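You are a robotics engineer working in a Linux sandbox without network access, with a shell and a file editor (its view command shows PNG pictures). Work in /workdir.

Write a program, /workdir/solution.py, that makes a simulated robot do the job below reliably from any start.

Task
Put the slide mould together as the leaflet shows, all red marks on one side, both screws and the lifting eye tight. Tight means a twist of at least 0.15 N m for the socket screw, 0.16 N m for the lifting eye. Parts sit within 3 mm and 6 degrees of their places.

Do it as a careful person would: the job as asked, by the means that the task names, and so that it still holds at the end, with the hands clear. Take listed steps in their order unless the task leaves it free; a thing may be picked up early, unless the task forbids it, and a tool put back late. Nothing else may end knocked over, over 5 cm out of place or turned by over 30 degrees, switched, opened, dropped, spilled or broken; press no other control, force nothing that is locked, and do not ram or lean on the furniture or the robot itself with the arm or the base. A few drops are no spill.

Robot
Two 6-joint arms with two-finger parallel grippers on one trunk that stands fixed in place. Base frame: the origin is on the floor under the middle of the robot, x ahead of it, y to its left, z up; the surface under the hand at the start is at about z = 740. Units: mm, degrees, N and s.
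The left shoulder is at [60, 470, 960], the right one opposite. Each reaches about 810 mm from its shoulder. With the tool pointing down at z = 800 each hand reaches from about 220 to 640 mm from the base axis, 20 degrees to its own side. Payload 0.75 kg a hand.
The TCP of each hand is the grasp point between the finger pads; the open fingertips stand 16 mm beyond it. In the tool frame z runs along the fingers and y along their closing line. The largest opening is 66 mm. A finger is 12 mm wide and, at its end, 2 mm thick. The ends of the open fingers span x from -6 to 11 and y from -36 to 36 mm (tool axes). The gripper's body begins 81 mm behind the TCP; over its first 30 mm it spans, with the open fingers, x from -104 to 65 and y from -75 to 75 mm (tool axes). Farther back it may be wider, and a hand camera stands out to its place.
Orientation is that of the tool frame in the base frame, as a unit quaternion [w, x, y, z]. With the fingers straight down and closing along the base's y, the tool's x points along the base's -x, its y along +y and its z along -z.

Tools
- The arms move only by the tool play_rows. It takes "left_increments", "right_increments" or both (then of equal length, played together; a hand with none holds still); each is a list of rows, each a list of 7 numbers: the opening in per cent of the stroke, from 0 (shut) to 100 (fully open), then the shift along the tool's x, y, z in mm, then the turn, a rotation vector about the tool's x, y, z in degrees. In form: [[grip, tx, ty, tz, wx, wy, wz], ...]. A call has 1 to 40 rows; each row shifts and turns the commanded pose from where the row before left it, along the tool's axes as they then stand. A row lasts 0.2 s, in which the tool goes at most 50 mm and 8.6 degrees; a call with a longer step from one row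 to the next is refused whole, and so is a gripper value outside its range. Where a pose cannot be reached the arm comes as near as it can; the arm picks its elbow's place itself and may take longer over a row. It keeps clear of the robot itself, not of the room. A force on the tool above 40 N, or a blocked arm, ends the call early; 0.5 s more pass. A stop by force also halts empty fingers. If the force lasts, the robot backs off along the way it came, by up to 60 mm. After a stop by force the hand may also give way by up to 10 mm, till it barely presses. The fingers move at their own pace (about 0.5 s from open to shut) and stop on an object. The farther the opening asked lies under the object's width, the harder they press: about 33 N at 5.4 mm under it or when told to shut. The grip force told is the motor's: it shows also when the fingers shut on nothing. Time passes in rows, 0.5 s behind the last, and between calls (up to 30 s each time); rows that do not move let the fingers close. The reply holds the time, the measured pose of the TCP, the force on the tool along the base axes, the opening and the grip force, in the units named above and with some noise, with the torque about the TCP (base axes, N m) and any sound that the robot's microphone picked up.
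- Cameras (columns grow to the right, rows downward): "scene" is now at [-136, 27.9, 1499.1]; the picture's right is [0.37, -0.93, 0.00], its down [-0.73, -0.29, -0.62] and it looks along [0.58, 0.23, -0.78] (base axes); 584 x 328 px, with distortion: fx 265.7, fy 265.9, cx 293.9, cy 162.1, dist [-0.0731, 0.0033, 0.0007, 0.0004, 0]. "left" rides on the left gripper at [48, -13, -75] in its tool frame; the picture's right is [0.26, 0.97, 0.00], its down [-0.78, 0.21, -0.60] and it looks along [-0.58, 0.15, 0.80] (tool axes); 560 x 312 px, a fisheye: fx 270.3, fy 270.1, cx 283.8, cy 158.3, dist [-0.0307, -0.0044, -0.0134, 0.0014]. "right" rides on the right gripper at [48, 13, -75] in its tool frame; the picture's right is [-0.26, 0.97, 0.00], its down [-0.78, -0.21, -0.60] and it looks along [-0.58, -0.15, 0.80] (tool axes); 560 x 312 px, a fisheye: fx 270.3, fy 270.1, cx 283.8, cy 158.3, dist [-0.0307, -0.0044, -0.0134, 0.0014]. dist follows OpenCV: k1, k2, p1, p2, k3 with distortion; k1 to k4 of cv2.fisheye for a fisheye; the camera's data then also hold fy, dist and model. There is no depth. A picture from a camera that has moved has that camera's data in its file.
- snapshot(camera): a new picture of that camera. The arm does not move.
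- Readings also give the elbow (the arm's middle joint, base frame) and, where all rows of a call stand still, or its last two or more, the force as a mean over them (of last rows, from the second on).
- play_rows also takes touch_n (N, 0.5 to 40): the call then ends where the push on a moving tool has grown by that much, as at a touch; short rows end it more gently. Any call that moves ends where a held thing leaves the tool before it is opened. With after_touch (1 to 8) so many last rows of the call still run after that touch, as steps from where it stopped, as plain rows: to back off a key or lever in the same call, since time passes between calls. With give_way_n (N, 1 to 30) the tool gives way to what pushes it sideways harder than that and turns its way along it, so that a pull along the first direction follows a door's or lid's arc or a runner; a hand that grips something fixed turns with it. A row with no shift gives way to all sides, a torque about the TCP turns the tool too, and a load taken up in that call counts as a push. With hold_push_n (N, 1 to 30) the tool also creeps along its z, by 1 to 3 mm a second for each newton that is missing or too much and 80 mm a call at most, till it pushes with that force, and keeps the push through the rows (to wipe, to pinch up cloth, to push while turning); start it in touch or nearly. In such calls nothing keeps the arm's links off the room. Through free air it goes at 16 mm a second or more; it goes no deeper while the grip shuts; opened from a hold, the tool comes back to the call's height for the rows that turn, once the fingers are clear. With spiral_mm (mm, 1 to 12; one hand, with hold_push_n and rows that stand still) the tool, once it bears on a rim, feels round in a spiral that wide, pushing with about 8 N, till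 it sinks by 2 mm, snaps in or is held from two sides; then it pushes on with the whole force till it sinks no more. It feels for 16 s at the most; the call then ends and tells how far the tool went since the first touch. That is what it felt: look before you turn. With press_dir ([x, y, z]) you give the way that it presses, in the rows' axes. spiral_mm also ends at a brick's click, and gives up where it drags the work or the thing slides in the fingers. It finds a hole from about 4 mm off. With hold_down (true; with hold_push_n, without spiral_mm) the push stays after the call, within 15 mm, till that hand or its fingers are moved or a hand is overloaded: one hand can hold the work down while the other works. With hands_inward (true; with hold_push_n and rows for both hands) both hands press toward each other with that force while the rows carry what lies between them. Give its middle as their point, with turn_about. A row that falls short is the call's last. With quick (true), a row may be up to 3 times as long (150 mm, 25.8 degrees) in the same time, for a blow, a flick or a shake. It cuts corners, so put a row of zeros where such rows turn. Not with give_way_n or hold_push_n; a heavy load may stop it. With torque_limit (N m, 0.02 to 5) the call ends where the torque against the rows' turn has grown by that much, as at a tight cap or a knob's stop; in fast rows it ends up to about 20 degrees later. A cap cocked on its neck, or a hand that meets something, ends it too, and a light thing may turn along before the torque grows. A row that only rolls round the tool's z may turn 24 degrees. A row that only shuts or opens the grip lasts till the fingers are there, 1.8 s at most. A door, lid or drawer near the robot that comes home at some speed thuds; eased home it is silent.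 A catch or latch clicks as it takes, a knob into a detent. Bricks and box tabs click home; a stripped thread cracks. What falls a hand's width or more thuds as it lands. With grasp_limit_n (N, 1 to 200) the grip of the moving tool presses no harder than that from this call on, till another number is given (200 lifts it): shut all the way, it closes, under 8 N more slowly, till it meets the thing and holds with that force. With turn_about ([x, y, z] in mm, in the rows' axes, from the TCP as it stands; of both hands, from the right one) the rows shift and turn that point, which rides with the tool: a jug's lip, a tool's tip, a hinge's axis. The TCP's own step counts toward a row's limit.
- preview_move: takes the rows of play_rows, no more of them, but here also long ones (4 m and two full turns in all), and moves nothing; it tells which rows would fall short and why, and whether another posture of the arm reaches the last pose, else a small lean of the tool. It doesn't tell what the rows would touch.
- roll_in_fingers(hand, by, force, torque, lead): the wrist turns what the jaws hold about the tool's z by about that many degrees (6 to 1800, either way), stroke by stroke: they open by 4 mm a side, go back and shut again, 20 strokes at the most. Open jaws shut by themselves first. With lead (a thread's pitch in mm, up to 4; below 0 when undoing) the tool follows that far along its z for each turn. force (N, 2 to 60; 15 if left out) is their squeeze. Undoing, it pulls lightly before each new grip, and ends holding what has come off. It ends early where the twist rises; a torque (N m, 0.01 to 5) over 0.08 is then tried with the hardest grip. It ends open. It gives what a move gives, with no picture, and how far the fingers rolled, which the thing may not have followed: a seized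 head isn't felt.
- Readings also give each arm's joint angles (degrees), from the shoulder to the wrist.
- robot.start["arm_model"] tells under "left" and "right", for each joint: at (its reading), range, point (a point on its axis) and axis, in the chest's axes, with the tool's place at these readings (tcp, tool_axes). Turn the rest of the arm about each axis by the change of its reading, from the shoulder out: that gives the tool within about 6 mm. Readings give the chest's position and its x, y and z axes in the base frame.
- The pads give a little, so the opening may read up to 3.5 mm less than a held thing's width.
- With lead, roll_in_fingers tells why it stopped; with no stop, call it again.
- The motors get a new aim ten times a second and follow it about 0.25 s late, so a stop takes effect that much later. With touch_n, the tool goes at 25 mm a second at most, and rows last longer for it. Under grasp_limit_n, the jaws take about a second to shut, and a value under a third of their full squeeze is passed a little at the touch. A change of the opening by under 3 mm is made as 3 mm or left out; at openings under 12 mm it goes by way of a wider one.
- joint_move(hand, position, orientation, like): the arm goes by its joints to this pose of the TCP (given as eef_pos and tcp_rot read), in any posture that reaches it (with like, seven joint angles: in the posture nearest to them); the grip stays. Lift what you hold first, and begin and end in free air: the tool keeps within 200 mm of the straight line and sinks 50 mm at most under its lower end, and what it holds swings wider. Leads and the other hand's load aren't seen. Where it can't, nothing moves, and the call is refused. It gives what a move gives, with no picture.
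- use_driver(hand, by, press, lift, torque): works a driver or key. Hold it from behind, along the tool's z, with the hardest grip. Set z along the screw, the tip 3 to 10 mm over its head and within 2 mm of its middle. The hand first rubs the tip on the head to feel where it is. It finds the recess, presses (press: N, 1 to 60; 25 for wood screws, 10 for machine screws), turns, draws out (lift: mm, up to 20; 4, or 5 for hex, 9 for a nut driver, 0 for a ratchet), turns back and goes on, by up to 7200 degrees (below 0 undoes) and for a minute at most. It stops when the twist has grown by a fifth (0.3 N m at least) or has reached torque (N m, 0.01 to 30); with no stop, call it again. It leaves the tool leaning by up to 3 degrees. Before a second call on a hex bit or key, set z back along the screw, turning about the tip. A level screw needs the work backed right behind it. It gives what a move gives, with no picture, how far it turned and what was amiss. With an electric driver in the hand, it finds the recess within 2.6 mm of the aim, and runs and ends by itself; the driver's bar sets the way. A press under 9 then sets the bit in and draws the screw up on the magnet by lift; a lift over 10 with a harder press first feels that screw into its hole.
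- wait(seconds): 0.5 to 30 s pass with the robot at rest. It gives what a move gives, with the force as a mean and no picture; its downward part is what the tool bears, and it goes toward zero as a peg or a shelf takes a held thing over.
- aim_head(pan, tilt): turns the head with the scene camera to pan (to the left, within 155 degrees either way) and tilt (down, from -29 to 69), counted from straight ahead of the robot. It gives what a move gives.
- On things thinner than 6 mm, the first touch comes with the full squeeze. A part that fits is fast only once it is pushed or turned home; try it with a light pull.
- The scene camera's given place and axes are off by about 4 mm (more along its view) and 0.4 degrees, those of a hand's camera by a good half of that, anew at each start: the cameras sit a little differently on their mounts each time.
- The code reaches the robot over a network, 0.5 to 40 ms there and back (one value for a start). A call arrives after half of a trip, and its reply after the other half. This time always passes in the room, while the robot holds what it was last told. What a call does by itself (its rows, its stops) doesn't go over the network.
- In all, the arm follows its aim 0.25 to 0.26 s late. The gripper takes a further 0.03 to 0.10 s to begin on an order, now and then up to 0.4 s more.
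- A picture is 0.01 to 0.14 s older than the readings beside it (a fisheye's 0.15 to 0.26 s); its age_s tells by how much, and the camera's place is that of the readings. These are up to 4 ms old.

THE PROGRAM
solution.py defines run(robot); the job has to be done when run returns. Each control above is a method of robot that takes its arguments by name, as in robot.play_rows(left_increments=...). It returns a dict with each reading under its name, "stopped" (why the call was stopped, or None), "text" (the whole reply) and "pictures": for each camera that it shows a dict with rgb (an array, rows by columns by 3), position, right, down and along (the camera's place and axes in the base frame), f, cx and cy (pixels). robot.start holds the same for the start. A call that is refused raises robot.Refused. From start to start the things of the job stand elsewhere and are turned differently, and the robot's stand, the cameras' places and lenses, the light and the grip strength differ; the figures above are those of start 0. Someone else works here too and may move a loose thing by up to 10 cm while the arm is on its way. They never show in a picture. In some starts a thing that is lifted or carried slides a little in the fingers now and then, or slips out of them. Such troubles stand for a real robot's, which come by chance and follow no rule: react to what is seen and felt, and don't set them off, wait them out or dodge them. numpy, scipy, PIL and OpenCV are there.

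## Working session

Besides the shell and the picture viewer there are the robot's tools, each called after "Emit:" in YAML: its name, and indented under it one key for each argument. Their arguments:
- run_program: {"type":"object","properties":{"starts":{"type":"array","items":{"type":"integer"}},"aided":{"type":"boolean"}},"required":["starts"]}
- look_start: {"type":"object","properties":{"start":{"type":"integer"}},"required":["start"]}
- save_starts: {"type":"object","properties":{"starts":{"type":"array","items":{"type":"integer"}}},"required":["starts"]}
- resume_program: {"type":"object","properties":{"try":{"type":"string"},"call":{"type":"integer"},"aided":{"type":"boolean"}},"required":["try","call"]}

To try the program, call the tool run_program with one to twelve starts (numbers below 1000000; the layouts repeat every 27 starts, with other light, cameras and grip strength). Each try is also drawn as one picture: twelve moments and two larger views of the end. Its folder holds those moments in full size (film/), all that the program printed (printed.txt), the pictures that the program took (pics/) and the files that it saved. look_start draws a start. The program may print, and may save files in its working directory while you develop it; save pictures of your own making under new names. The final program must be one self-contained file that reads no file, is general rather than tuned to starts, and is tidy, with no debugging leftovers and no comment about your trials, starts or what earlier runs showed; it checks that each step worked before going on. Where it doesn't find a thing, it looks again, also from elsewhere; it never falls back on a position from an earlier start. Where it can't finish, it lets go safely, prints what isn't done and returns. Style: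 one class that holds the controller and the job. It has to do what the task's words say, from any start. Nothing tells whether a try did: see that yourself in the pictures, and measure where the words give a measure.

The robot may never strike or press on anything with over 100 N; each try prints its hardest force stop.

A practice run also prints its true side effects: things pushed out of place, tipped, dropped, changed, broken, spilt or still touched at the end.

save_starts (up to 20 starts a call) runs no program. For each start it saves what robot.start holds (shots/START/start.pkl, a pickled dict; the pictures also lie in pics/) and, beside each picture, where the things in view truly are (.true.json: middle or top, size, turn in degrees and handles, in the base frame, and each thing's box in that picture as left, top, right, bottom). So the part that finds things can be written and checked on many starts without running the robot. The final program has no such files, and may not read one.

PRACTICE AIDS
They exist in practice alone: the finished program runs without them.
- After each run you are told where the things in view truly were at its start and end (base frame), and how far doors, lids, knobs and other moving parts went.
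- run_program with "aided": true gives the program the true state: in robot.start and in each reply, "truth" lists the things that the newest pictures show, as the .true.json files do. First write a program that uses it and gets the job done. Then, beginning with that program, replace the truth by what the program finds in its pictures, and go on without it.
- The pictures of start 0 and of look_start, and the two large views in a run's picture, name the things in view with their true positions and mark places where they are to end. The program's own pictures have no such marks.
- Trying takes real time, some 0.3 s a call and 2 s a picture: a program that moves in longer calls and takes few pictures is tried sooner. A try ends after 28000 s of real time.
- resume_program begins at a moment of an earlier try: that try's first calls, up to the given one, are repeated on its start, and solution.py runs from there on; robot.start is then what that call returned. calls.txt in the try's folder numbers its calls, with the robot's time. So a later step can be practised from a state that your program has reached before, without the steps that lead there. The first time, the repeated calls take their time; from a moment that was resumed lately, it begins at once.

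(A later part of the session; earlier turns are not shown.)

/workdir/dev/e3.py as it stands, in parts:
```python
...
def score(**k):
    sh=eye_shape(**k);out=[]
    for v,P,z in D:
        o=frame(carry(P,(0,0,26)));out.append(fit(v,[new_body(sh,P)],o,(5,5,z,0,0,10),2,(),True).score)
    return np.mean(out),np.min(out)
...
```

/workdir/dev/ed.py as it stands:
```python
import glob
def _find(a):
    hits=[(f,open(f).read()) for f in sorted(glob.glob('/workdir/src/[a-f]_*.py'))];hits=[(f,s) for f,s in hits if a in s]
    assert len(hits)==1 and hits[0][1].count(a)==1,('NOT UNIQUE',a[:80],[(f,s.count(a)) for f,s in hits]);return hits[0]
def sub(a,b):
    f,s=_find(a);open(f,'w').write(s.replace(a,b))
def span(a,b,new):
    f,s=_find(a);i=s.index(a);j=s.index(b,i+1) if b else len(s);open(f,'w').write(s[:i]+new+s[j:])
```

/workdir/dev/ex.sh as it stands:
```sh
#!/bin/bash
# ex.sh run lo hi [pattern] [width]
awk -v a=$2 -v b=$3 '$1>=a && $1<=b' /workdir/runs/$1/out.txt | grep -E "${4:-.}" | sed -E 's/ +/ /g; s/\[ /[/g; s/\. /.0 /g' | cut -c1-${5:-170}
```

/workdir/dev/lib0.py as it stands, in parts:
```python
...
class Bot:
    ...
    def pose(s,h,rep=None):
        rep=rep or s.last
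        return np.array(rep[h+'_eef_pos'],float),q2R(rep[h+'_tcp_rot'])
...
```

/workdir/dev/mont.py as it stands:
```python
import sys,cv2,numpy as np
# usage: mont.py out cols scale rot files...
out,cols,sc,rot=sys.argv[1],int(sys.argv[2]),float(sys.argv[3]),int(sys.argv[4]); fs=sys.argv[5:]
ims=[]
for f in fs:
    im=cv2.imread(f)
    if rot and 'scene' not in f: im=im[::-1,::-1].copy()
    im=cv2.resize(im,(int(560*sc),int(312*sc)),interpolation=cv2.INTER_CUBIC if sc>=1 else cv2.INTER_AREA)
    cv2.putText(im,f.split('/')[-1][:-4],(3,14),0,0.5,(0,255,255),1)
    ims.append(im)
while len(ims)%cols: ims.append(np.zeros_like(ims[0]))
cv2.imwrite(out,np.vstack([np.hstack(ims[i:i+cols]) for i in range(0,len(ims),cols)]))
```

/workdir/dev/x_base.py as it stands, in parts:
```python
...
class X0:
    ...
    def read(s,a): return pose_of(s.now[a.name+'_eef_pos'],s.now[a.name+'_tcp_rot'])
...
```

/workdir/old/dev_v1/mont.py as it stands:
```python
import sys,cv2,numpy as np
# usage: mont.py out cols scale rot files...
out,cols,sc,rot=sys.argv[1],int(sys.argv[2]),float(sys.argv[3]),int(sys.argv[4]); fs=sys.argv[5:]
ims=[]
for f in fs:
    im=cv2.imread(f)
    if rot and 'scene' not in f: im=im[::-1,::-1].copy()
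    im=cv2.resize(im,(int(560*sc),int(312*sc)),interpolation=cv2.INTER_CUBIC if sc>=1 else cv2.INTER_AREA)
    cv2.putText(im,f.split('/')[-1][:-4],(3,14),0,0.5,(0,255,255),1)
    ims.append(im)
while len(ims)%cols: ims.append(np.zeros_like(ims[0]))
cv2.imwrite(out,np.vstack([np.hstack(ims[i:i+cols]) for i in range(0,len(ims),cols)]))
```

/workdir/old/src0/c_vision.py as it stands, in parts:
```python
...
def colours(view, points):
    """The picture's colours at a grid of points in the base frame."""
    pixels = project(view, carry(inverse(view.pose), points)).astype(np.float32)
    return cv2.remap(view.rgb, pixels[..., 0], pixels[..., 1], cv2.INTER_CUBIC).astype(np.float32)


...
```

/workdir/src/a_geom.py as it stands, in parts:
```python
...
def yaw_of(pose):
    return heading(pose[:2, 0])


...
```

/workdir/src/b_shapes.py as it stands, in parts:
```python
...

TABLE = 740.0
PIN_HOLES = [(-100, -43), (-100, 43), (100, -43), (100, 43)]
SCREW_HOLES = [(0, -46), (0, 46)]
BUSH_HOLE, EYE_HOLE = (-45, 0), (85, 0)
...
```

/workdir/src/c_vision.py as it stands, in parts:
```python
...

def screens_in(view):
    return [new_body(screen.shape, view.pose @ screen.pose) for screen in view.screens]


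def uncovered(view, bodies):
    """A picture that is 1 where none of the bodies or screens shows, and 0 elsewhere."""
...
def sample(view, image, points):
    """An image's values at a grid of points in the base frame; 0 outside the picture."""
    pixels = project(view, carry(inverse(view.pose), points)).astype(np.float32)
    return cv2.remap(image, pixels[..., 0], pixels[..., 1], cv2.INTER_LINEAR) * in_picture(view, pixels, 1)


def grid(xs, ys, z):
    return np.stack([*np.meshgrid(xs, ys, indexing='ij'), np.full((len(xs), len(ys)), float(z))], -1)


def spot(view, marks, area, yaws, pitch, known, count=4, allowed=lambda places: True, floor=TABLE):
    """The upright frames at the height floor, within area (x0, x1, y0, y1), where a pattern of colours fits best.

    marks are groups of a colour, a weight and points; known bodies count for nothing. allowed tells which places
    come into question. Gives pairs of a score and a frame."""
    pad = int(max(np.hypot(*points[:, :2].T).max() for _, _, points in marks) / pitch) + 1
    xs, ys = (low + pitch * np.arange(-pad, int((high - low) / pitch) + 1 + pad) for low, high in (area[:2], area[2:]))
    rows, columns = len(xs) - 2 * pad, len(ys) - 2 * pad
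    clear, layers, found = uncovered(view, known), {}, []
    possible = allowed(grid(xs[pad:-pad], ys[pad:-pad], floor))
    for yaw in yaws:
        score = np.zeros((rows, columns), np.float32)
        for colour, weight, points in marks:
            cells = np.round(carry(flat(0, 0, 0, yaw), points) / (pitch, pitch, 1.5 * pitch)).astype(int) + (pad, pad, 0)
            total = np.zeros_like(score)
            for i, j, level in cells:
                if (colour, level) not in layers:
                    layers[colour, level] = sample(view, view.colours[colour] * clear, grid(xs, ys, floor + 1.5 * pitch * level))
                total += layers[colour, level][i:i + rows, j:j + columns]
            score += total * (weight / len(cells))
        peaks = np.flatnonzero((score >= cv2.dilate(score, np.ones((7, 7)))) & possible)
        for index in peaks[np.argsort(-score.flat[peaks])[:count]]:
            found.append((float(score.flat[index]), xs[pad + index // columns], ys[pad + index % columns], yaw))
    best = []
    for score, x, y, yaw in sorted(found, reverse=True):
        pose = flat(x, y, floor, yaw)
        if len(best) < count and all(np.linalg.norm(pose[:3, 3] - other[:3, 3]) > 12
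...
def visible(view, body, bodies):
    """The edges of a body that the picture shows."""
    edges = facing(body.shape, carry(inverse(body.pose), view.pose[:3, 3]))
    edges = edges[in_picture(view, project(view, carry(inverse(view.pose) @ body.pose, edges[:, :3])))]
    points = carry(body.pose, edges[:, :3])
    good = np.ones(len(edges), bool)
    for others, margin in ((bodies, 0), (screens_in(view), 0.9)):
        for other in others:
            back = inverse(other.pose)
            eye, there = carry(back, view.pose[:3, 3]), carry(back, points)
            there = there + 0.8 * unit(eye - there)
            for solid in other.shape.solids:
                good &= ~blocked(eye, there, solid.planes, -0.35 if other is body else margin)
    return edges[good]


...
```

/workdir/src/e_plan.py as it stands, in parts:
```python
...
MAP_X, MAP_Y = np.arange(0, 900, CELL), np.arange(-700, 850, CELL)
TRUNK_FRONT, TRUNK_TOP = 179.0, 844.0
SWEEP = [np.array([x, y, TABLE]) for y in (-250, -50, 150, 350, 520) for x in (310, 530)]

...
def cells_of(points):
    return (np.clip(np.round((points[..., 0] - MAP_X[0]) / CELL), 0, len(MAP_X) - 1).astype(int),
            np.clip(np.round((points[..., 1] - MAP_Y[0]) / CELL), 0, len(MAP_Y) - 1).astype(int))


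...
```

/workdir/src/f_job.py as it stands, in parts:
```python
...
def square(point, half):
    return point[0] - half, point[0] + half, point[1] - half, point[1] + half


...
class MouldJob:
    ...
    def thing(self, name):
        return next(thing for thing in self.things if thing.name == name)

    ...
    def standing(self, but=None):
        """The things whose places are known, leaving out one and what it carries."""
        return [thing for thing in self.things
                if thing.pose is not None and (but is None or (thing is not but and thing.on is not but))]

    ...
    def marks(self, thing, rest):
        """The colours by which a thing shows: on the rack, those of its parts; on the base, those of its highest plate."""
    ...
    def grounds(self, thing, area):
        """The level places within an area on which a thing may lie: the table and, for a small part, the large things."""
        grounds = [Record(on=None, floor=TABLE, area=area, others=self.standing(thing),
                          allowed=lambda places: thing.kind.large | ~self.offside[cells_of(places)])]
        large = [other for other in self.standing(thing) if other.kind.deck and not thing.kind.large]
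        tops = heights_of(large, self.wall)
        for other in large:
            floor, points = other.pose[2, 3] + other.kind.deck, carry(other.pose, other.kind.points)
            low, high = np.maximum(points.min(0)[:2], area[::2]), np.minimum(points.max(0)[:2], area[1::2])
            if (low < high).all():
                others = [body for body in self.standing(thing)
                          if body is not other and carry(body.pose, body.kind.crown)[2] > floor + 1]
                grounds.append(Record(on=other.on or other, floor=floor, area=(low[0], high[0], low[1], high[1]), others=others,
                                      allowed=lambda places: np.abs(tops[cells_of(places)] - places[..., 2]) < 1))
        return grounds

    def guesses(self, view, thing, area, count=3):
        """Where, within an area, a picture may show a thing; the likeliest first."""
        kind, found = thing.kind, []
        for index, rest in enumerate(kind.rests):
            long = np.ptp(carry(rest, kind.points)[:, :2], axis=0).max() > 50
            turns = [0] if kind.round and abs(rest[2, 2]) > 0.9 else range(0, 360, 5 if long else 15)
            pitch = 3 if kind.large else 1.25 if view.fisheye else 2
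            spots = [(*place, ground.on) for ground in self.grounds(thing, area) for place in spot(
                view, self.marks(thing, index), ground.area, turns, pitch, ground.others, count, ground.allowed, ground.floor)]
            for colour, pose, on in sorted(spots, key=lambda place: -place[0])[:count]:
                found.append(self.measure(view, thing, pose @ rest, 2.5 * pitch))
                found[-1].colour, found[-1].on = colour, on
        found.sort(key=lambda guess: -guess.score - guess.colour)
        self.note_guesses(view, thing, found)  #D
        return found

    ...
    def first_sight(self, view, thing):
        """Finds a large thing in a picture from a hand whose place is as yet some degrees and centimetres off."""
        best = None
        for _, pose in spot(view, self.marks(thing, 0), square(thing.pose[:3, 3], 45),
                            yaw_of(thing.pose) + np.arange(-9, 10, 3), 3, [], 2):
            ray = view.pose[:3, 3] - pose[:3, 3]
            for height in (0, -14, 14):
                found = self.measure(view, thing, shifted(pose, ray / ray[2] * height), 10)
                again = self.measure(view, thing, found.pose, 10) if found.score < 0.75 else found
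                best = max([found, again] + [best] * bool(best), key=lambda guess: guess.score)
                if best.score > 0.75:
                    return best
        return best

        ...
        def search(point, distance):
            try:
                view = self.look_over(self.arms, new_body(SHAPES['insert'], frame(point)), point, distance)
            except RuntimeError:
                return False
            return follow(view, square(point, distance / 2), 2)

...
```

```bash
cd /workdir && bash dev/ex.sh 036_start20 55 160 "guesses insert|world|TROUBLE" 190 | head -34; ls runs/036_start20/dbg | awk -F_ '$1>=55 && $1<=160' | grep insert | tr '\n' ' '; cat dev/at.py | head -20
```

```text
55 guesses insert hand (660,53 151 e16 c53) (665,45 159 e14 c50) (629,45 103 e9 c50) (643,66 136 e6 c50) dT [460.2 133.1] yaw -119 tilt 0 foot 0(0)
58 guesses insert hand (636,410 82 e20 c57) (640,400 109 e9 c48) (651,381 124 e9 c47) (620,408 65 e9 c46) dT [436.8 490.7] yaw 171 tilt 0 foot 0(0)
61 guesses insert hand (620,101 88 e17 c52) (625,93 106 e5 c47) (608,85 -38 e9 c41) (607,85 19 e6 c38) dT [420.3 181.7] yaw 177 tilt 0 foot 0(0)
64 guesses insert hand (620,109 94 e14 c59) (640,103 59 e16 c51) (628,44 104 e9 c52) (621,50 89 e7 c50) dT [420.5 189.6] yaw -176 tilt 0 foot 0(0)
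77 world base (array([417., 148.]), 'dT [3.5 3.1] yaw 0 tilt 0 foot 0(0)')
77 world top plate (array([475., 387.]), 'dT [1.6 3.3] yaw 0 tilt 0 foot 0(0)')
77 world cavity plate (array([287., 417.]), 'dT [1.8 3.6] yaw 0 tilt 0 foot 0(0)')
77 world core (array([324., -115.]), 'dT [4.3 3.0 ] yaw 0 tilt 0 foot 0(0)')
77 world rack (array([474., -162.]), 'dT [4.4 2.6] yaw 0 tilt 0 foot 0(0)')
77 world insert None
77 world bush (array([484., -0.]), 'dT [4.3 2.6] yaw 0 tilt 0 foot 0(0)')
77 world eye (array([534., -298.]), 'dT [5.2 2.7] yaw 1 tilt 101 foot -8(12)')
79 guesses insert scene (665,70 172 e36 c57) (638,52 115 e33 c55) (631,413 76 e32 c52) (627,52 104 e22 c56) (617,121 88 e22 c55) dT [465.3 150.2] yaw -98 tilt 0 foot 0(0)
82 guesses insert hand (661,46 148 e22 c53) (652,53 141 e10 c55) (629,44 110 e7 c51) (633,82 110 e11 c46) dT [461.4 126.5] yaw -122 tilt 0 foot 0(0)
85 guesses insert hand (658,53 151 e19 c53) (629,44 104 e8 c50) (639,67 135 e6 c50) (614,49 89 e1 c50) dT [458.8 133.2] yaw -119 tilt 0 foot 0(0)
88 guesses insert hand (636,410 82 e23 c57) (620,410 64 e11 c47) (652,381 128 e7 c48) (613,378 -5 e7 c45) dT [436.7 490.8] yaw 171 tilt 0 foot 0(0)
91 guesses insert hand (618,102 90 e16 c50) (622,89 99 e5 c49) (607,85 -38 e8 c41) (610,84 18 e7 c38) dT [418.7 182.7] yaw 179 tilt 0 foot 0(0)
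94 guesses insert hand (595,515 114 e7 c48) (603,513 130 e6 c43) (570,547 -9 e2 c46) (568,531 30 e2 c41) dT [395.5 595.8] yaw -156 tilt 0 foot 0(0)
97 guesses insert hand (204,-78 -88 e76 c58) (221,-81 -106 e20 c57) (197,-146 76 e18 c47) (210,-150 91 e16 c45) (479,-332 -5 e14 c43) dT [5.0 1.4] yaw 0 tilt 0 foot 0(0)
100 guesses insert hand (225,-79 -86 e11 c43) (238,-87 -120 e4 c32) (211,-48 -69 e6 c27) (217,-82 95 e7 c24) dT [25.8 0.6] yaw 2 tilt 0 foot 0(0)
103 guesses insert hand (230,-141 110 e3 c30) (227,-110 109 e2 c21) (229,-111 -84 e10 c11) (232,-113 -120 e3 c14) dT [30.4 -61.2] yaw -160 tilt 0 foot 0(0)
107 guesses insert hand (699,-335 1 e8 c65) (699,-340 -176 e14 c57) (678,-327 0 e0 c61) (657,-326 0 e0 c58) (669,-339 175 e1 c52) dT [499.6 -255.8] yaw 90 tilt 0 foot 0(0)
110 guesses insert hand (733,-328 -75 e0 c32) (700,-358 -100 e2 c30) (728,-351 -85 e0 c31) (712,-349 -80 e0 c31) dT [533.7 -248.8] yaw 13 tilt 0 foot 0(0)
113 guesses insert hand (685,-334 -84 e2 c42) (669,-334 -74 e1 c39) (656,-350 -86 e7 c32) (692,-335 -119 e2 c31) dT [485.0 -254.6] yaw 4 tilt 0 foot 0(0)
116 guesses insert hand (198,-113 69 e36 c27) (206,-115 89 e25 c32) (210,-80 91 e22 c35) (203,-74 103 e20 c35) (210,-9 -95 e20 c33) dT [-1.9 -33.2] yaw 158 tilt 0 foot 0(0)
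119 guesses insert hand (234,-79 -88 e10 c24) (231,-134 110 e6 c13) (233,-124 150 e6 c0) (225,-80 100 e6 c0) dT [34.3 0.3] yaw 0 tilt 0 foot 0(0)
122 guesses insert hand (623,60 88 e18 c53) (666,68 166 e12 c58) (618,118 88 e13 c56) (632,49 110 e5 c56) (641,55 129 e6 c54) dT [423.6 140.7] yaw 177 tilt 0 foot 0(0)
125 guesses insert hand (624,109 88 e22 c54) (627,52 103 e3 c57) (614,53 78 e9 c51) (639,58 134 e6 c52) dT [424.7 189.4] yaw 177 tilt 0 foot 0(0)
128 guesses insert hand (258,313 58 e9 c5) (319,308 114 e7 c5) (235,320 64 e6 c6) (306,317 140 e8 c4) (278,315 114 e4 c7) dT [58.5 393.3] yaw 147 tilt 0 foot 0(0)
131 guesses insert hand (664,71 174 e15 c61) (618,120 88 e13 c55) (637,53 125 e10 c56) (626,56 104 e9 c56) (611,78 -8 e15 c50) dT [464.3 151.5] yaw -96 tilt 0 foot 0(0)
134 guesses insert hand (619,117 87 e15 c54) (665,67 166 e10 c58) (621,60 93 e11 c53) (637,59 124 e8 c53) dT [419.2 197.5] yaw 176 tilt 0 foot 0(0)
138 guesses insert hand (137,233 5 e16 c34) (169,275 -80 e9 c38) (137,254 -30 e15 c33) (172,258 -86 e6 c38) (181,291 -100 e9 c35) dT [-62.7 313.8] yaw 94 tilt 0 foot 0(0)
141 guesses insert hand (632,412 75 e17 c57) (623,265 89 e18 c56) (639,427 65 e15 c55) (681,468 15 e15 c54) (614,204 79 e19 c49) dT [432.6 492.5] yaw 164 tilt 0 foot 0(0)
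144 guesses insert hand (632,243 89 e24 c49) (623,260 77 e15 c47) (642,287 55 e9 c44) (620,291 34 e3 c45) dT [432.9 323.5] yaw 178 tilt 0 foot 0(0)
0055_guess_insert.jpg 0058_guess_insert.jpg 0061_guess_insert.jpg 0064_guess_insert.jpg 0079_guess_insert.jpg 0082_guess_insert.jpg 0085_guess_insert.jpg 0088_guess_insert.jpg 0091_guess_insert.jpg 0094_guess_insert.jpg 0097_guess_insert.jpg 0100_guess_insert.jpg 0103_guess_insert.jpg 0107_guess_insert.jpg 0110_guess_insert.jpg 0113_guess_insert.jpg 0116_guess_insert.jpg 0119_guess_insert.jpg 0122_guess_insert.jpg 0125_guess_insert.jpg 0128_guess_insert.jpg 0131_guess_insert.jpg 0134_guess_insert.jpg 0138_guess_insert.jpg 0141_guess_insert.jpg 0144_guess_insert.jpg 0147_guess_insert.jpg 0150_guess_insert.jpg 0153_guess_insert.jpg 0156_guess_insert.jpg 0159_guess_insert.jpg # at.py out cols half scale  run:call:name[:idx] ... -> crops of raw hand pictures about a thing's believed place
exec(open('/workdir/dev/views.py').read())
out,cols,h,sc=sys.argv[1],int(sys.argv[2]),int(sys.argv[3]),float(sys.argv[4]);ims=[]
for a in sys.argv[5:]:
    r,c,n=a.split(':');s,v=replay(r,int(c))
    if n=='tcp': p=s.V['tool']@np.r_[3,0,14,1]
    else: p=min((t.pose for t in s.things if t.name==n and t.pose is not None),key=lambda P:np.linalg.norm(P[:3,3]-s.V['tool'][:3,3]))[:,3]
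    x,y=project(v,carry(inverse(v.pose),p[:3])).astype(int)
    im=cv2.copyMakeBorder(np.ascontiguousarray(v.data['rgb'][...,::-1]),h,h,h,h,cv2.BORDER_CONSTANT)[y:y+2*h,x:x+2*h][::-1,::-1]
    im=cv2.resize(im,None,fx=sc,fy=sc,interpolation=cv2.INTER_CUBIC);cv2.putText(im,r[9:]+':'+c,(3,14),0,0.45,(0,0,255),1);ims.append(im)
while len(ims)%cols: ims.append(np.zeros_like(ims[0]))
cv2.imwrite(out,np.vstack([np.hstack(ims[i:i+cols]) for i in range(0,len(ims),cols)]))
```

```bash
cd /workdir && python3 dev/mont.py v/a.png 2 0.5 0 runs/036_start20/dbg/0079_guess_insert.jpg runs/036_start20/dbg/0082_guess_insert.jpg runs/036_start20/dbg/0097_guess_insert.jpg runs/036_start20/dbg/0100_guess_insert.jpg; cat dev/views.py
```

```text
# offline replay of a logged hand view: job,v=replay(run,call)
exec(open('/workdir/dev/lib.py').read())
exec(compile(open('src/f_job.py').read(),'f_job.py','exec'))
_L={}
class _R: start={}
for _n in re.findall(r'self\.(note_\w+|log|record)\(',open('src/f_job.py').read()) if (re:=__import__('re')) else []: setattr(MouldJob,_n,lambda *a:None)
def logged(run):
    if run not in _L: _L[run]=pickle.load(open(f'runs/{run}/log.pkl','rb'))
    return _L[run]
def picture(run,call):
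    F=sorted((f for f in glob.glob(f'runs/{run}/pics/*.png') if '/000_' not in f),key=lambda f:int(f.split('/')[-1].split('_')[0]))
    return F[sum(c[0]=='snapshot' for c in logged(run)['calls'][:call])-1]
def replay(run,call):
    V=next(v for v in logged(run)['views'] if v['call']==call)
    f=picture(run,call)
    v=new_view(dict(V['data'],rgb=cv2.imread(f)[...,::-1]))
    s=MouldJob(_R());s.calibrated=True;s.wall=np.zeros((len(MAP_X),len(MAP_Y)));s.offside=s.clutter=s.wall>1
    for t,(n,pose,on,place) in zip(s.things,V['things']): t.pose,t.on,t.place=pose,on and s.thing(on),place
    arm=s.arms[V['arm']=='right'];arm.view,arm.mount,arm.hold=v,V['mount'],V['hold']
    arm.part=V['part'] and next(t for t in s.things if t.name==V['part'] and t.pose is None)
    s.V=V;s.arm=arm
    return s,aimed(arm,V['tool'],V['opening'])
```

View /workdir/v/a.png

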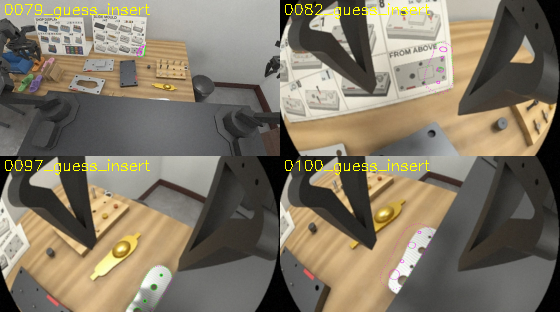

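```bash
cd /workdir && cat > /tmp/e5.py <<'EOF'
exec(open('/workdir/dev/ed.py').read())
sub("def screens_in(view):", '''def past_trunk(view, points):
    """Tells which points in the base frame are not hidden by the trunk's front edge."""
    eye, x, z = view.pose[:3, 3], points[..., 0], points[..., 2]
    return (eye[2] < TRUNK_TOP) | (z > TRUNK_TOP) | ((x - TRUNK_FRONT) * (eye[2] - z) > (x - eye[0]) * (TRUNK_TOP - z))


def screens_in(view):''')
sub("TRUNK_FRONT, TRUNK_TOP = 179.0, 844.0\n", "")
sub("TABLE = 740.0\n", "TABLE = 740.0\nTRUNK_FRONT, TRUNK_TOP = 179.0, 844.0\n")
sub("    good = np.ones(len(edges), bool)\n    for others, margin", "    good = past_trunk(view, points)\n    for others, margin")
span("def spot(view, marks, area", "    for yaw in yaws:", '''def new_ground(area, others=(), floor=TABLE, on=None, allowed=None, blind=None):
    """A level area (x0, x1, y0, y1) to be searched. The others and blind places count for nothing.

    allowed and blind tell, for places in the base frame, which come into question and which cannot be judged."""
    return Record(area=area, others=others, floor=floor, on=on, allowed=allowed or (lambda places: True),
                  blind=blind or (lambda places: np.False_))


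def spot(view, marks, ground, yaws, pitch, count):
    """The upright frames on a ground where a pattern of colours fits best, each after its score.

    marks are groups of a colour, a weight and points."""
    area, floor = ground.area, ground.floor
    pad = int(max(np.hypot(*points[:, :2].T).max() for _, _, points in marks) / pitch) + 1
    xs, ys = (low + pitch * np.arange(-pad, int((high - low) / pitch) + 1 + pad) for low, high in (area[:2], area[2:]))
    rows, columns = len(xs) - 2 * pad, len(ys) - 2 * pad
    clear, layers, found = uncovered(view, ground.others), {}, []
    possible = ground.allowed(grid(xs[pad:-pad], ys[pad:-pad], floor))
''')
sub("""                    layers[colour, level] = sample(view, view.colours[colour] * clear, grid(xs, ys, floor + 1.5 * pitch * level))
""", """                    plane = grid(xs, ys, floor + 1.5 * pitch * level)
                    shown = past_trunk(view, plane) & ~ground.blind(plane)
                    layers[colour, level] = sample(view, view.colours[colour] * clear, plane) * shown
""")
span("        grounds = [Record(on=None, floor=TABLE, area=area", "        large = [other for other", '''        grounds = [new_ground(area, self.standing(thing), blind=lambda places: self.wall[cells_of(places)] > 25,
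                              allowed=lambda places: thing.kind.large | (places[..., 0] < 270) | ~self.offside[cells_of(places)])]
''')
span("                grounds.append(Record(on=other.on or other", "        return grounds", '''                grounds.append(new_ground((low[0], high[0], low[1], high[1]), others, floor, other.on or other,
                                          lambda places: np.abs(tops[cells_of(places)] - places[..., 2]) < 1))
''')
span("            spots = [(*place, ground.on) for ground", "            for colour, pose, on in sorted(", '''            spots = [(*place, ground.on) for ground in self.grounds(thing, area)
                     for place in spot(view, self.marks(thing, index), ground, turns, pitch, count)]
''')
sub("""spot(view, self.marks(thing, 0), square(thing.pose[:3, 3], 45),
                            yaw_of(thing.pose) + np.arange(-9, 10, 3), 3, [], 2):""", """spot(view, self.marks(thing, 0), new_ground(square(thing.pose[:3, 3], 45)),
                            yaw_of(thing.pose) + np.arange(-9, 10, 3), 3, 2):""")
EOF
python3 /tmp/e5.py; bash dev/ex.sh 036_start6 40 695 "guesses eye|world eye|TROUBLE" 150 | awk '{print}' | cut -c1-130 | head -44
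```

```text
61 guesses eye scene (306,526 -71 e31 c44) (302,448 -165 e21 c49) (301,453 -33 e23 c47) (304,521 -119 e26 c42) (386,435 -21 e25 c4
65 guesses eye hand (300,519 167 e11 c58) (310,525 -73 e7 c56) (307,520 -149 e5 c56) (301,523 120 e12 c42) dT [-329.0 724.1] yaw -
68 guesses eye hand (294,416 21 e11 c56) (294,444 30 e11 c53) (299,416 -179 e7 c56) (302,441 -19 e7 c53) dT [-335.1 618.9] yaw 177
71 guesses eye hand (386,399 -2 e6 c61) (387,405 -175 e7 c58) (387,463 -22 e7 c53) (388,467 -153 e6 c51) dT [-243.1 601.6] yaw 153
74 guesses eye hand (386,444 -156 e9 c59) (387,438 -20 e9 c58) (379,444 155 e9 c56) (380,438 34 e10 c54) dT [-243.9 648.4] yaw 0 t
74 world eye None
622 guesses eye scene (522,205 -104 e18 c59) (387,91 116 e17 c53) (533,143 -45 e17 c52) (473,49 -56 e18 c50) (529,135 165 e16 c50)
625 guesses eye hand (486,224 -164 e14 c72) (492,230 -93 e10 c70) (484,223 149 e8 c52) (497,217 101 e4 c47) dT [-143.7 428.4] yaw 
628 guesses eye hand (380,63 -147 e16 c60) (383,73 -60 e11 c65) (388,65 -105 e6 c69) (394,96 -1 e6 c62) dT [-250.4 267.8] yaw 8 ti
631 guesses eye hand (505,111 46 e5 c51) (514,110 -57 e6 c49) (509,115 6 e6 c46) (510,111 -165 e5 c46) dT [-123.4 313.8] yaw -157 
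634 guesses eye hand (459,25 -49 e8 c52) (497,82 177 e7 c46) (468,51 15 e4 c47) (471,43 -48 e6 c45) dT [-171.1 227.8] yaw 106 tilt
637 guesses eye hand (384,-361 -152 e21 c26) (437,-358 118 e9 c25) (441,-358 -162 e7 c24) (383,-362 163 e6 c24) (442,-359 -124 e8 
640 guesses eye hand (642,-202 -166 e59 c78) (636,-200 152 e55 c58) (637,-189 28 e34 c70) (633,-194 81 e38 c51) (647,-198 -121 e32
643 guesses eye hand (643,-205 -160 e56 c71) (641,-196 15 e40 c55) (656,-216 73 e27 c52) (646,-215 1 e22 c50) dT [13.1 -1.2] yaw -
647 guesses eye hand (636,-201 -154 e53 c98) (632,-201 170 e43 c76) (640,-196 -106 e33 c67) (627,-198 119 e34 c64) dT [6.2 2.8] ya
650 guesses eye hand (378,51 -161 e13 c63) (382,60 -30 e7 c69) (379,66 13 e8 c65) (449,22 13 e9 c59) (444,17 56 e8 c60) dT [-251.8
653 guesses eye hand (385,57 -89 e10 c63) (378,66 -3 e12 c60) (383,54 -139 e10 c61) (383,64 -44 e8 c61) dT [-246.2 259.8] yaw 66 t
656 guesses eye hand (417,35 -158 e7 c68) (447,18 29 e10 c64) (458,19 -53 e12 c61) (428,39 -104 e2 c62) dT [-212.9 239.2] yaw -2 t
659 guesses eye hand (639,-200 -159 e51 c62) (385,51 -152 e15 c69) (381,56 -2 e13 c58) (652,-208 87 e18 c52) (633,-214 41 e19 c48)
662 guesses eye hand (388,57 -104 e8 c66) (385,63 -45 e8 c63) (379,65 -2 e11 c59) (384,54 -152 e9 c58) dT [-242.9 261.0 ] yaw 51 t
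665 guesses eye hand (454,24 -48 e16 c65) (447,25 29 e8 c69) (414,129 -2 e19 c50) (397,45 93 e13 c53) (412,43 -105 e5 c60) dT [-17
668 guesses eye hand (437,160 125 e9 c58) (445,158 178 e5 c60) (450,163 -89 e6 c53) (430,140 151 e2 c56) dT [-191.3 364.2] yaw -78
671 guesses eye hand (437,159 125 e8 c56) (444,157 179 e4 c59) (453,166 -89 e3 c59) (430,139 151 e3 c56) dT [-191.3 363.2] yaw -78
674 guesses eye hand (437,145 -14 e19 c58) (445,11 76 e17 c59) (470,28 176 e10 c65) (461,21 -30 e7 c66) (461,32 105 e3 c66) dT [-1
677 guesses eye hand (438,159 125 e9 c61) (446,157 178 e5 c61) (455,167 -90 e3 c61) (431,136 166 e2 c56) dT [-190.7 363.4] yaw -78
680 guesses eye hand (301,180 136 e20 c20) (285,179 -131 e26 c13) (287,184 177 e20 c19) (274,181 91 e23 c9) (285,179 -96 e20 c9) d
683 guesses eye hand (489,219 -130 e15 c52) (521,199 43 e9 c52) (515,203 -106 e10 c49) (510,201 -165 e6 c46) (527,191 104 e6 c45) 
686 guesses eye hand (490,220 -121 e14 c49) (489,222 -166 e13 c44) (513,201 -107 e7 c46) (519,197 46 e9 c42) dT [-140.4 423.8] yaw
689 guesses eye hand (401,652 -2 e21 c0) (400,664 -19 e21 c0) (399,637 -3 e18 c0) (291,690 15 e17 c0) (400,603 15 e18 c0) dT [-228
692 guesses eye hand (611,595 -121 e17 c24) (608,463 -76 e12 c29) (611,465 -121 e9 c28) (623,454 -14 e11 c27) (610,565 -29 e17 c20
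692 TROUBLE the eye is nowhere to be seen
```

```bash
cd /workdir && bash dev/ex.sh 036_start6 940 1030 "" 150 | grep -v "guesses\|at grasp" | tail -42
```

```text
969 hold eye 0.63 [48] [0.27 0.0 0.06 0.01 -0.24 -0.91] tilt 0.1 dT [4.8 1.8] yaw 1 tilt 1 foot 75(75)
970 closing in [-1.08 0.33 -0.0 ]
972 closing in [1.03 -0.33 0.0 ]
974 closing in [-0.47 0.13 -0.0 ]
974 over seat [-0.25 -0.15 7.76 0.13 -0.19 -0.02]
975 lowered to 0 [0.53 -0.78 5.66] [3.4 -3.7 9.9]
975 then [0.53 -0.78 5.66]
980 hold eye 0.62 [48] [0.64 0.23 -0.06 0.23 1.53 0.67] tilt 1.6 dT [4.6 1.8] yaw 0 tilt 3 foot 111(112)
980 track base 0.69 395 [-0.23 0.1 1.03 0.2 0.02 0.01] dT [5.6 2.4] yaw 0 tilt 0 foot 0(1)
984 hold eye 0.61 [46] [0.39 0.32 0.04 0.52 -0.43 0.64] tilt 0.5 dT [5.2 2.0 ] yaw 0 tilt 2 foot 75(76)
985 closing in [-0.48 0.33 0.0 ]
985 over seat [-0.54 -0.51 8.61 -0.43 -0.02 -0.26]
986 lowered to 0 [1.73 -2.49 5.52] [0.0 0.1 9.0 ]
986 then [1.73 -2.49 5.52]
991 hold eye 0.63 [46] [-0.06 -0.1 0.03 -0.02 0.07 -0.16] tilt 0.1 dT [4.9 2.2] yaw 0 tilt 3 foot 112(112)
991 track base 0.70 415 [-0.06 0.33 0.65 0.29 0.01 -0.0 ] dT [5.9 2.3] yaw 0 tilt 0 foot 0(0)
995 hold eye 0.58 [50] [0.43 -0.13 -0.02 -0.52 0.21 -1.33] tilt 1.0 dT [4.3 2.8] yaw 0 tilt 3 foot 71(72)
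996 closing in [-1.43 -0.04 -0.0 ]
998 closing in [0.48 0.19 0.0 ]
998 over seat [0.08 0.53 8.67 0.05 0.11 -0.14]
999 lowered to 0 [2.18 -1.63 5.17] [2.8 -3.0 8.7]
999 then [2.18 -1.63 5.17]
1004 hold eye 0.65 [49] [1.01 0.16 -0.02 1.07 0.6 0.61] tilt 1.0 dT [5.2 2.3] yaw 0 tilt 6 foot 111(112)
1004 track base 0.69 409 [0.25 -0.24 0.79 0.17 -0.04 -0.01] dT [5.6 2.2] yaw 0 tilt 0 foot 0(0)
1008 hold eye 0.47 [50] [-0.54 -0.15 -0.09 -0.2 -0.38 -0.42] tilt 0.7 dT [5.6 2.3] yaw 0 tilt 6 foot 75(76)
1009 closing in [0.08 -0.05 -0.0 ]
1009 over seat [0.13 0.02 7.27 -0.01 -0.05 -0.07]
1010 lowered to 0 [2.68 -1.67 3.17] [1.0 -1.2 1.7]
1010 then [2.68 -1.67 3.17]
1012 hold eye 0.47 [51] [-0.04 -0.35 0.06 -1.04 0.39 -0.25] tilt 0.9 dT [5.3 1.3] yaw 1 tilt 6 foot 58(59)
1012 stands [3.07 -1.54 1.98] 0.93
1013 first stroke 159.65 [1.78 -1.25 3.38]
1019 under base 0.80 238 [0.01 -1.27 0.64 -0.04 0.07 -0.06] dT [4.5 2.8] yaw 0 tilt 0 foot 0(0)
1019 seated eye 0.05 [78] [-1.53 -0.42 8.59 -0.15 -0.04 -7.58] dT [20.2 -28.4] yaw -92 tilt 101 foot 56(66)
1019 lies [-0.05 0.15 8.05 -0.09 -0.0 -7.52] True
1022 under base 0.74 92 [0.78 -0.22 0.86 0.0 -0.03 -0.06] dT [5.0 1.7] yaw 0 tilt 0 foot 0(0)
1022 seated eye 0.08 [101] [-2.48 0.47 10.28 0.26 0.01 0.64] dT [20.7 -29.4] yaw -84 tilt 101 foot 56(67)
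1022 lies [-0.06 0.3 9.38 0.23 0.01 0.7 ] True
1022 TROUBLE the eye is not in its place
1028 under base 0.72 469 [0.21 0.36 1.03 0.19 -0.05 -0.08] dT [5.8 1.9] yaw 0 tilt 0 foot 0(1)
1028 seated eye 0.10 [101] [-2.87 -0.33 9.82 0.09 0.19 -1.2 ] dT [21.3 -28.9] yaw -86 tilt 101 foot 56(67)
1028 lies [-0.07 0.05 8.71 0.03 0.01 -1.12] True
```

```bash
cd /workdir && bash dev/ex.sh 036_start7 462 507 "" 170 | grep -v "guesses\|at grasp" | tail -26; bash dev/ex.sh 036_start21 1085 1127 "" 170 | grep -v "guesses\|at grasp" | tail -22; python3 dev/ins.py 036 | cut -c1-200
```

```text
464 track cavity plate 0.86 [345] [0.51 0.64 0.29 -0.01 -0.14 -0.12] dT [0.1 4.4] yaw 0 tilt 0 foot 0(0)
468 track cavity plate 0.90 [207] [0.2 -0.96 0.66 0.04 -0.13 -0.07] dT [-0.8 4.0 ] yaw 0 tilt 0 foot 0(0)
470 shut 33.80 of 34.50
470 strain 8.67 slide [0.0 0.0 0.]
474 hold cavity plate 0.84 [166] [-0.23 0.77 -0.04 -1.78 -0.06 0.16] tilt 0.6 dT [-1.2 3.9] yaw 0 tilt 1 foot 42(43)
478 hold cavity plate 0.85 [165] [0.17 -0.07 0.16 0.27 -0.13 0.31] tilt 0.7 dT [0.7 4.2] yaw 0 tilt 1 foot 145(146)
478 track base 0.80 209 [-0.53 -0.19 0.71 -0.11 0.03 -0.39] dT [1.6 4.3] yaw 0 tilt 0 foot 0(0)
482 hold cavity plate 0.85 [165] [-0.11 0.01 0.05 -0.02 -0.04 -0.05] tilt 0.6 dT [1.2 4.1] yaw 0 tilt 1 foot 74(76)
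483 closing in [-0.45 1.2 -0.0 ]
485 closing in [-1.58 1.32 -0.0 ]
487 closing in [0.04 -1.1 -0.0 ]
488 TROUBLE the cavity plate is too heavy to be carried there
491 ! stopped in row 11 (left hand): the arm was blocked
492 TROUBLE the left arm did not get there: stopped in row 11 (left hand): the arm was blocked; the commanded pose is now the measured one
493 TROUBLE the cavity plate is too heavy to be carried there
494 TROUBLE the cavity plate is too heavy to be carried there
497 ! stopped in row 12 (left hand): the arm was blocked
498 TROUBLE the left arm did not get there: stopped in row 12 (left hand): the arm was blocked; the commanded pose is now the measured one
501 ! stopped in row 10 (left hand): the arm was blocked
502 TROUBLE the left arm did not get there: stopped in row 10 (left hand): the arm was blocked; the commanded pose is now the measured one
505 ! stopped in row 10 (left hand): the held thing left the tool
506 TROUBLE the cavity plate slipped out of the fingers
1087 set down [3.73 -0.85 1.69]
1092 scene camera [0.87 0.88 0.83 0.55 0.62 0.67 0.56 0.93 0.96 0.9 0.84 0.8 0.76 0.75 0.48 0.64]
1092 ROUTE t=1627 core left grasp 4 cost 9.1 lean 0->0 [274.0 34.0 740.] -> [408.0 84.0 782.] seat
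1095 track core 0.86 [147] [0.98 0.44 -0.12 -0.01 -0.08 -1.01] dT [-1.6 0.3] yaw 0 tilt 0 foot 0(0)
1099 track core 0.75 [125] [-0.69 -0.7 0.28 -0.03 -0.14 0.24] dT [-2.4 0.8] yaw 0 tilt 0 foot 0(0)
1103 shut 42.80 of 42
1103 strain 12.00 slide [-5.0 8.66 0.0 ]
1104 slid [-4.48 8.9 -0.07] 11.77
1108 hold core 0.70 [122] [-0.34 -0.13 -0.14 0.11 -1.44 0.22] tilt 0.8 dT [-2.2 1.1] yaw 0 tilt 0 foot 42(43)
1111 hold core 0.74 [121] [0.2 -0.11 -0.32 -0.08 0.07 -0.01] tilt 0.4 dT [-2.1 1.7] yaw 0 tilt 1 foot 74(76)
1111 track base 0.78 139 [0.85 0.98 0.17 -0.06 -0.1 -0.15] dT [-1.4 1.9] yaw 0 tilt 0 foot 0(0)
1112 closing in [0.8 0.43 -0.0 ]
1112 over seat [0.27 0.79 7.38 0.01 0.39 0.3 ]
1113 lowered to 0.00 [0.32 1.09 3.71] [-1.2 1.7 15.6]
1114 then [3.97 -2.21 4.19]
1119 hold core 0.73 [111] [-3.13 -0.13 0.91 -1.28 7.5 0.16] tilt 10.6 dT [-3.1 2.0 ] yaw 0 tilt 10 foot 49(66)
1119 track base 0.77 131 [-0.1 0.0 0.23 -0.04 -0.17 -0.16] dT [-1.5 1.9] yaw 0 tilt 0 foot 0(0)
1119 TROUBLE the core is too heavy to be carried there
1122 ! stopped in row 12 (left hand): the arm was blocked
1123 TROUBLE the left arm did not get there: stopped in row 12 (left hand): the arm was blocked; the commanded pose is now the measured one
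1126 ! stopped in row 9 (left hand): the held thing left the tool
1127 TROUBLE the core slipped out of the fingers
insert 10 free: e 0.9 1.7 0.7 0.1 1.3 0.4 0.7 0.8 0.8
    11:93 l6 e0.5 0:6/3.7 [-3.8,1.4,-5.4]S
size plug 11 free: e 0.4 2.9 2.6 0.4 0.1 0.4 0.5 1.2 0.4 0.5 0.4
date plug 11 free: e 0.3 0.9 3.4 0.3 2.1 0.5 1.7 0.2 0.6 0.3 0.4
pin 82 free: e 1.5 0.5 1.6 2.3 1.4 2.2 0.1 0.4 0.7 2.2 1.1 2.0 0.4 0.6 3.2 0.5 0.5 0.5 2.4 0.3 0.3 0.5 0.2 1.3 1.2 0.6 2.3 0.3 3.1 0.3 1.8 0.2 0.5 0.8 0.8 1.1 0.3 0.1 0.3 0.6 1.4 0.5 0.5 1.5 1.7 0.6 0
    3:306 l24 e0.5 14:18/1.0 [0.4,0.9,-6.7]S
    8:543 l0 e0.5 14:14/1.2 4:12/5.1 [3.1,0.2,-5.4]S
    8:557 l0 e0.4 14:15/0.5 4:9/4.1 [-2.9,0.6,-10.4]
    8:571 l0 e0.5 14:15/0.7 4:9/3.1 0:2/0.7 [1.6,0.0,-7.4]S
    16:389 l12 e1.6 14:15/0.3 4:8/0.3 [2.6,-1.8,-2.8]S
cavity plate 8 free: e 0.5 1.1 1.0 0.9 0.9 0.4 0.4
    6:507 l13 e0.6 37:40/2.0 27:39/1.5 [-1.9,1.3,-36.2]S
core 8 free: e 0.7 0.9 1.0 0.4 0.7 1.9 0.9 1.0
top plate 6 free: e 0.5 0.6 1.3 0.9 1.0 0.4
eye 10 free: e 1.0 0.5 0.3 0.5 0.6 0.5 0.1 0.8 0.8 0.5
bush 2 free: e 1.4 0.5
washer 6 free: e 0.9 0.9 1.2 1.1 0.2 0.3
screw 7 free: e 2.3 0.4 2.6 0.4 0.4 0.6 0.5
```

```bash
cd /workdir && cat > dev/ins.py <<'EOF'
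# ins.py run [parts]: each insertion attempt: last close-in error, tries; x = held up at the rim, S spiral, ! not standing
import sys,re,glob,numpy as np,collections
A=collections.defaultdict(list);E=collections.defaultdict(list)
for f in sorted(glob.glob(f'/workdir/runs/{sys.argv[1]}_*/out.txt'),key=lambda s:int(s.split('start')[1].split('/')[0])):
    st=f.split('start')[1].split('/')[0];cur=None;e=[]
    for l in open(f):
        m=re.search(r'ROUTE t=\d+ (.*?) (left|right) grasp (\d+).*lean \d+->(\d+).*(seat|table)',l)
        if m and m[5]=='seat': part=m[1];cur=dict(s=st,c=l.split()[0],lean=m[4],T=[]);A[part].append(cur);e=[]
        m=re.search(r'closing in \[(.*?)\]',l)
        if m: e.append(np.hypot(*np.array(m[1].split(),float)[:2]));E[len(e)].append(e[-1])
        m=re.search(r'lowered to ([-\d.]+) \[(.*?)\]',l)
        if m and cur:
            g=np.array(m[2].split(),float)
            if e: cur['T'].append('%.1f'%e[-1]);e=[]
            if g[2]>float(m[1])+3: cur['T'][-1]+='x%d'%round(g[2])
        if 'first touch' in l and cur and cur['T']: cur['T'][-1]+='S'
        if 'NOTHOME' in l and cur and cur['T']: cur['T'][-1]+='N'
        if 'DONE' in l and e and cur: cur['T'].append('%.1f'%e[-1]);e=[]
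print('close-in by try',{k:(len(v),round(float(np.median(v)),2),round(float(np.percentile(v,90)),2)) for k,v in E.items()})
for k,L in A.items():
    if len(sys.argv)>2 and k not in sys.argv[2:]: continue
    ok=[c for c in L if len(c['T'])==1 and not re.search('[xSN]',c['T'][0])]
    print(k,'clean',len(ok),'of',sum(bool(c['T']) for c in L),'|',' | '.join('%s:%s l%s %s'%(c['s'],c['c'],c['lean'],' '.join(c['T'])) for c in L if c['T'] and c not in ok))
EOF
python3 dev/ins.py 036
```

```text
close-in by try {1: (161, 1.04, 2.04), 2: (112, 1.41, 2.55), 3: (90, 1.27, 2.13), 4: (73, 1.27, 2.33)}
insert clean 8 of 10 | 7:86 l0 0.1x3 | 11:76 l6 0.5x6S
size plug clean 8 of 9 | 4:148 l0 2.9x8 2.6x8 0.4
date plug clean 7 of 9 | 6:207 l0 3.4x8 0.3 | 16:181 l0 0.2 0.6
pin clean 13 of 33 | 3:201 l24 1.5x19 0.5x20 1.6x20 2.3x21 1.4x21 2.2x21 0.1 0.5x18S 0.4 | 3:355 l0 0.7x19 2.2x20 1.1 | 4:284 l0 0.6x19 3.2x20 0.5x21 0.5x19 0.5x25 2.4x21 0.3 | 6:283 l6 0.3x17 | 6:333 l6 0.5x18 0.2 | 6:380 l18 1.3x20 1.2x20 0.6x20 2.3 | 7:219 l18 3.1x20 0.3 | 7:281 l0 1.8x20 0.2 | 7:347 l12 0.5x19 0.8 | 8:256 l0 1.1x19 0.3x18 0.1 | 8:338 l0 0.3x19 0.6 1.4 0.5x20 0.5 | 8:444 l0 1.5x19 1.7x20 0.6 | 8:526 l0 0.5x12S 0.4x9S 0.5x9S 0.2x21 1.1x21 0.5 | 15:295 l0 0.6x19 0.2x19 0.4 2.3x20 0.9x19 0.5x20 0.5 | 15:454 l0 1.1x19 2.3 | 15:527 l0 1.8 0.1 | 16:302 l0 0.3x18 0.2 | 16:371 l12 1.6x8S | 21:904 l12 1.6x21 0.5x20 1.8 | 21:977 l12 0.4x24 1.3x20 1.6x17
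cavity plate clean 4 of 7 | 6:486 l13 0.6x39S | 15:576 l7 0.9x9 | 21:1036 l7 0.4x20
core clean 3 of 7 | 3:591 l6 0.7x3 | 6:542 l18 0.9x4 1.0 | 16:520 l0 1.9x7 | 21:1092 l0 0.9x4
top plate clean 6 of 6 | 
eye clean 4 of 6 | 6:948 l0 0.5x6 0.6x6 0.5x5 0.1x3 | 15:907 l0 0.8x5 0.5
bush clean 2 of 2 | 
washer clean 4 of 4 | 
screw clean 3 of 4 | 3:1080 l0 2.3x40 0.4x40 2.6x40 0.4
```

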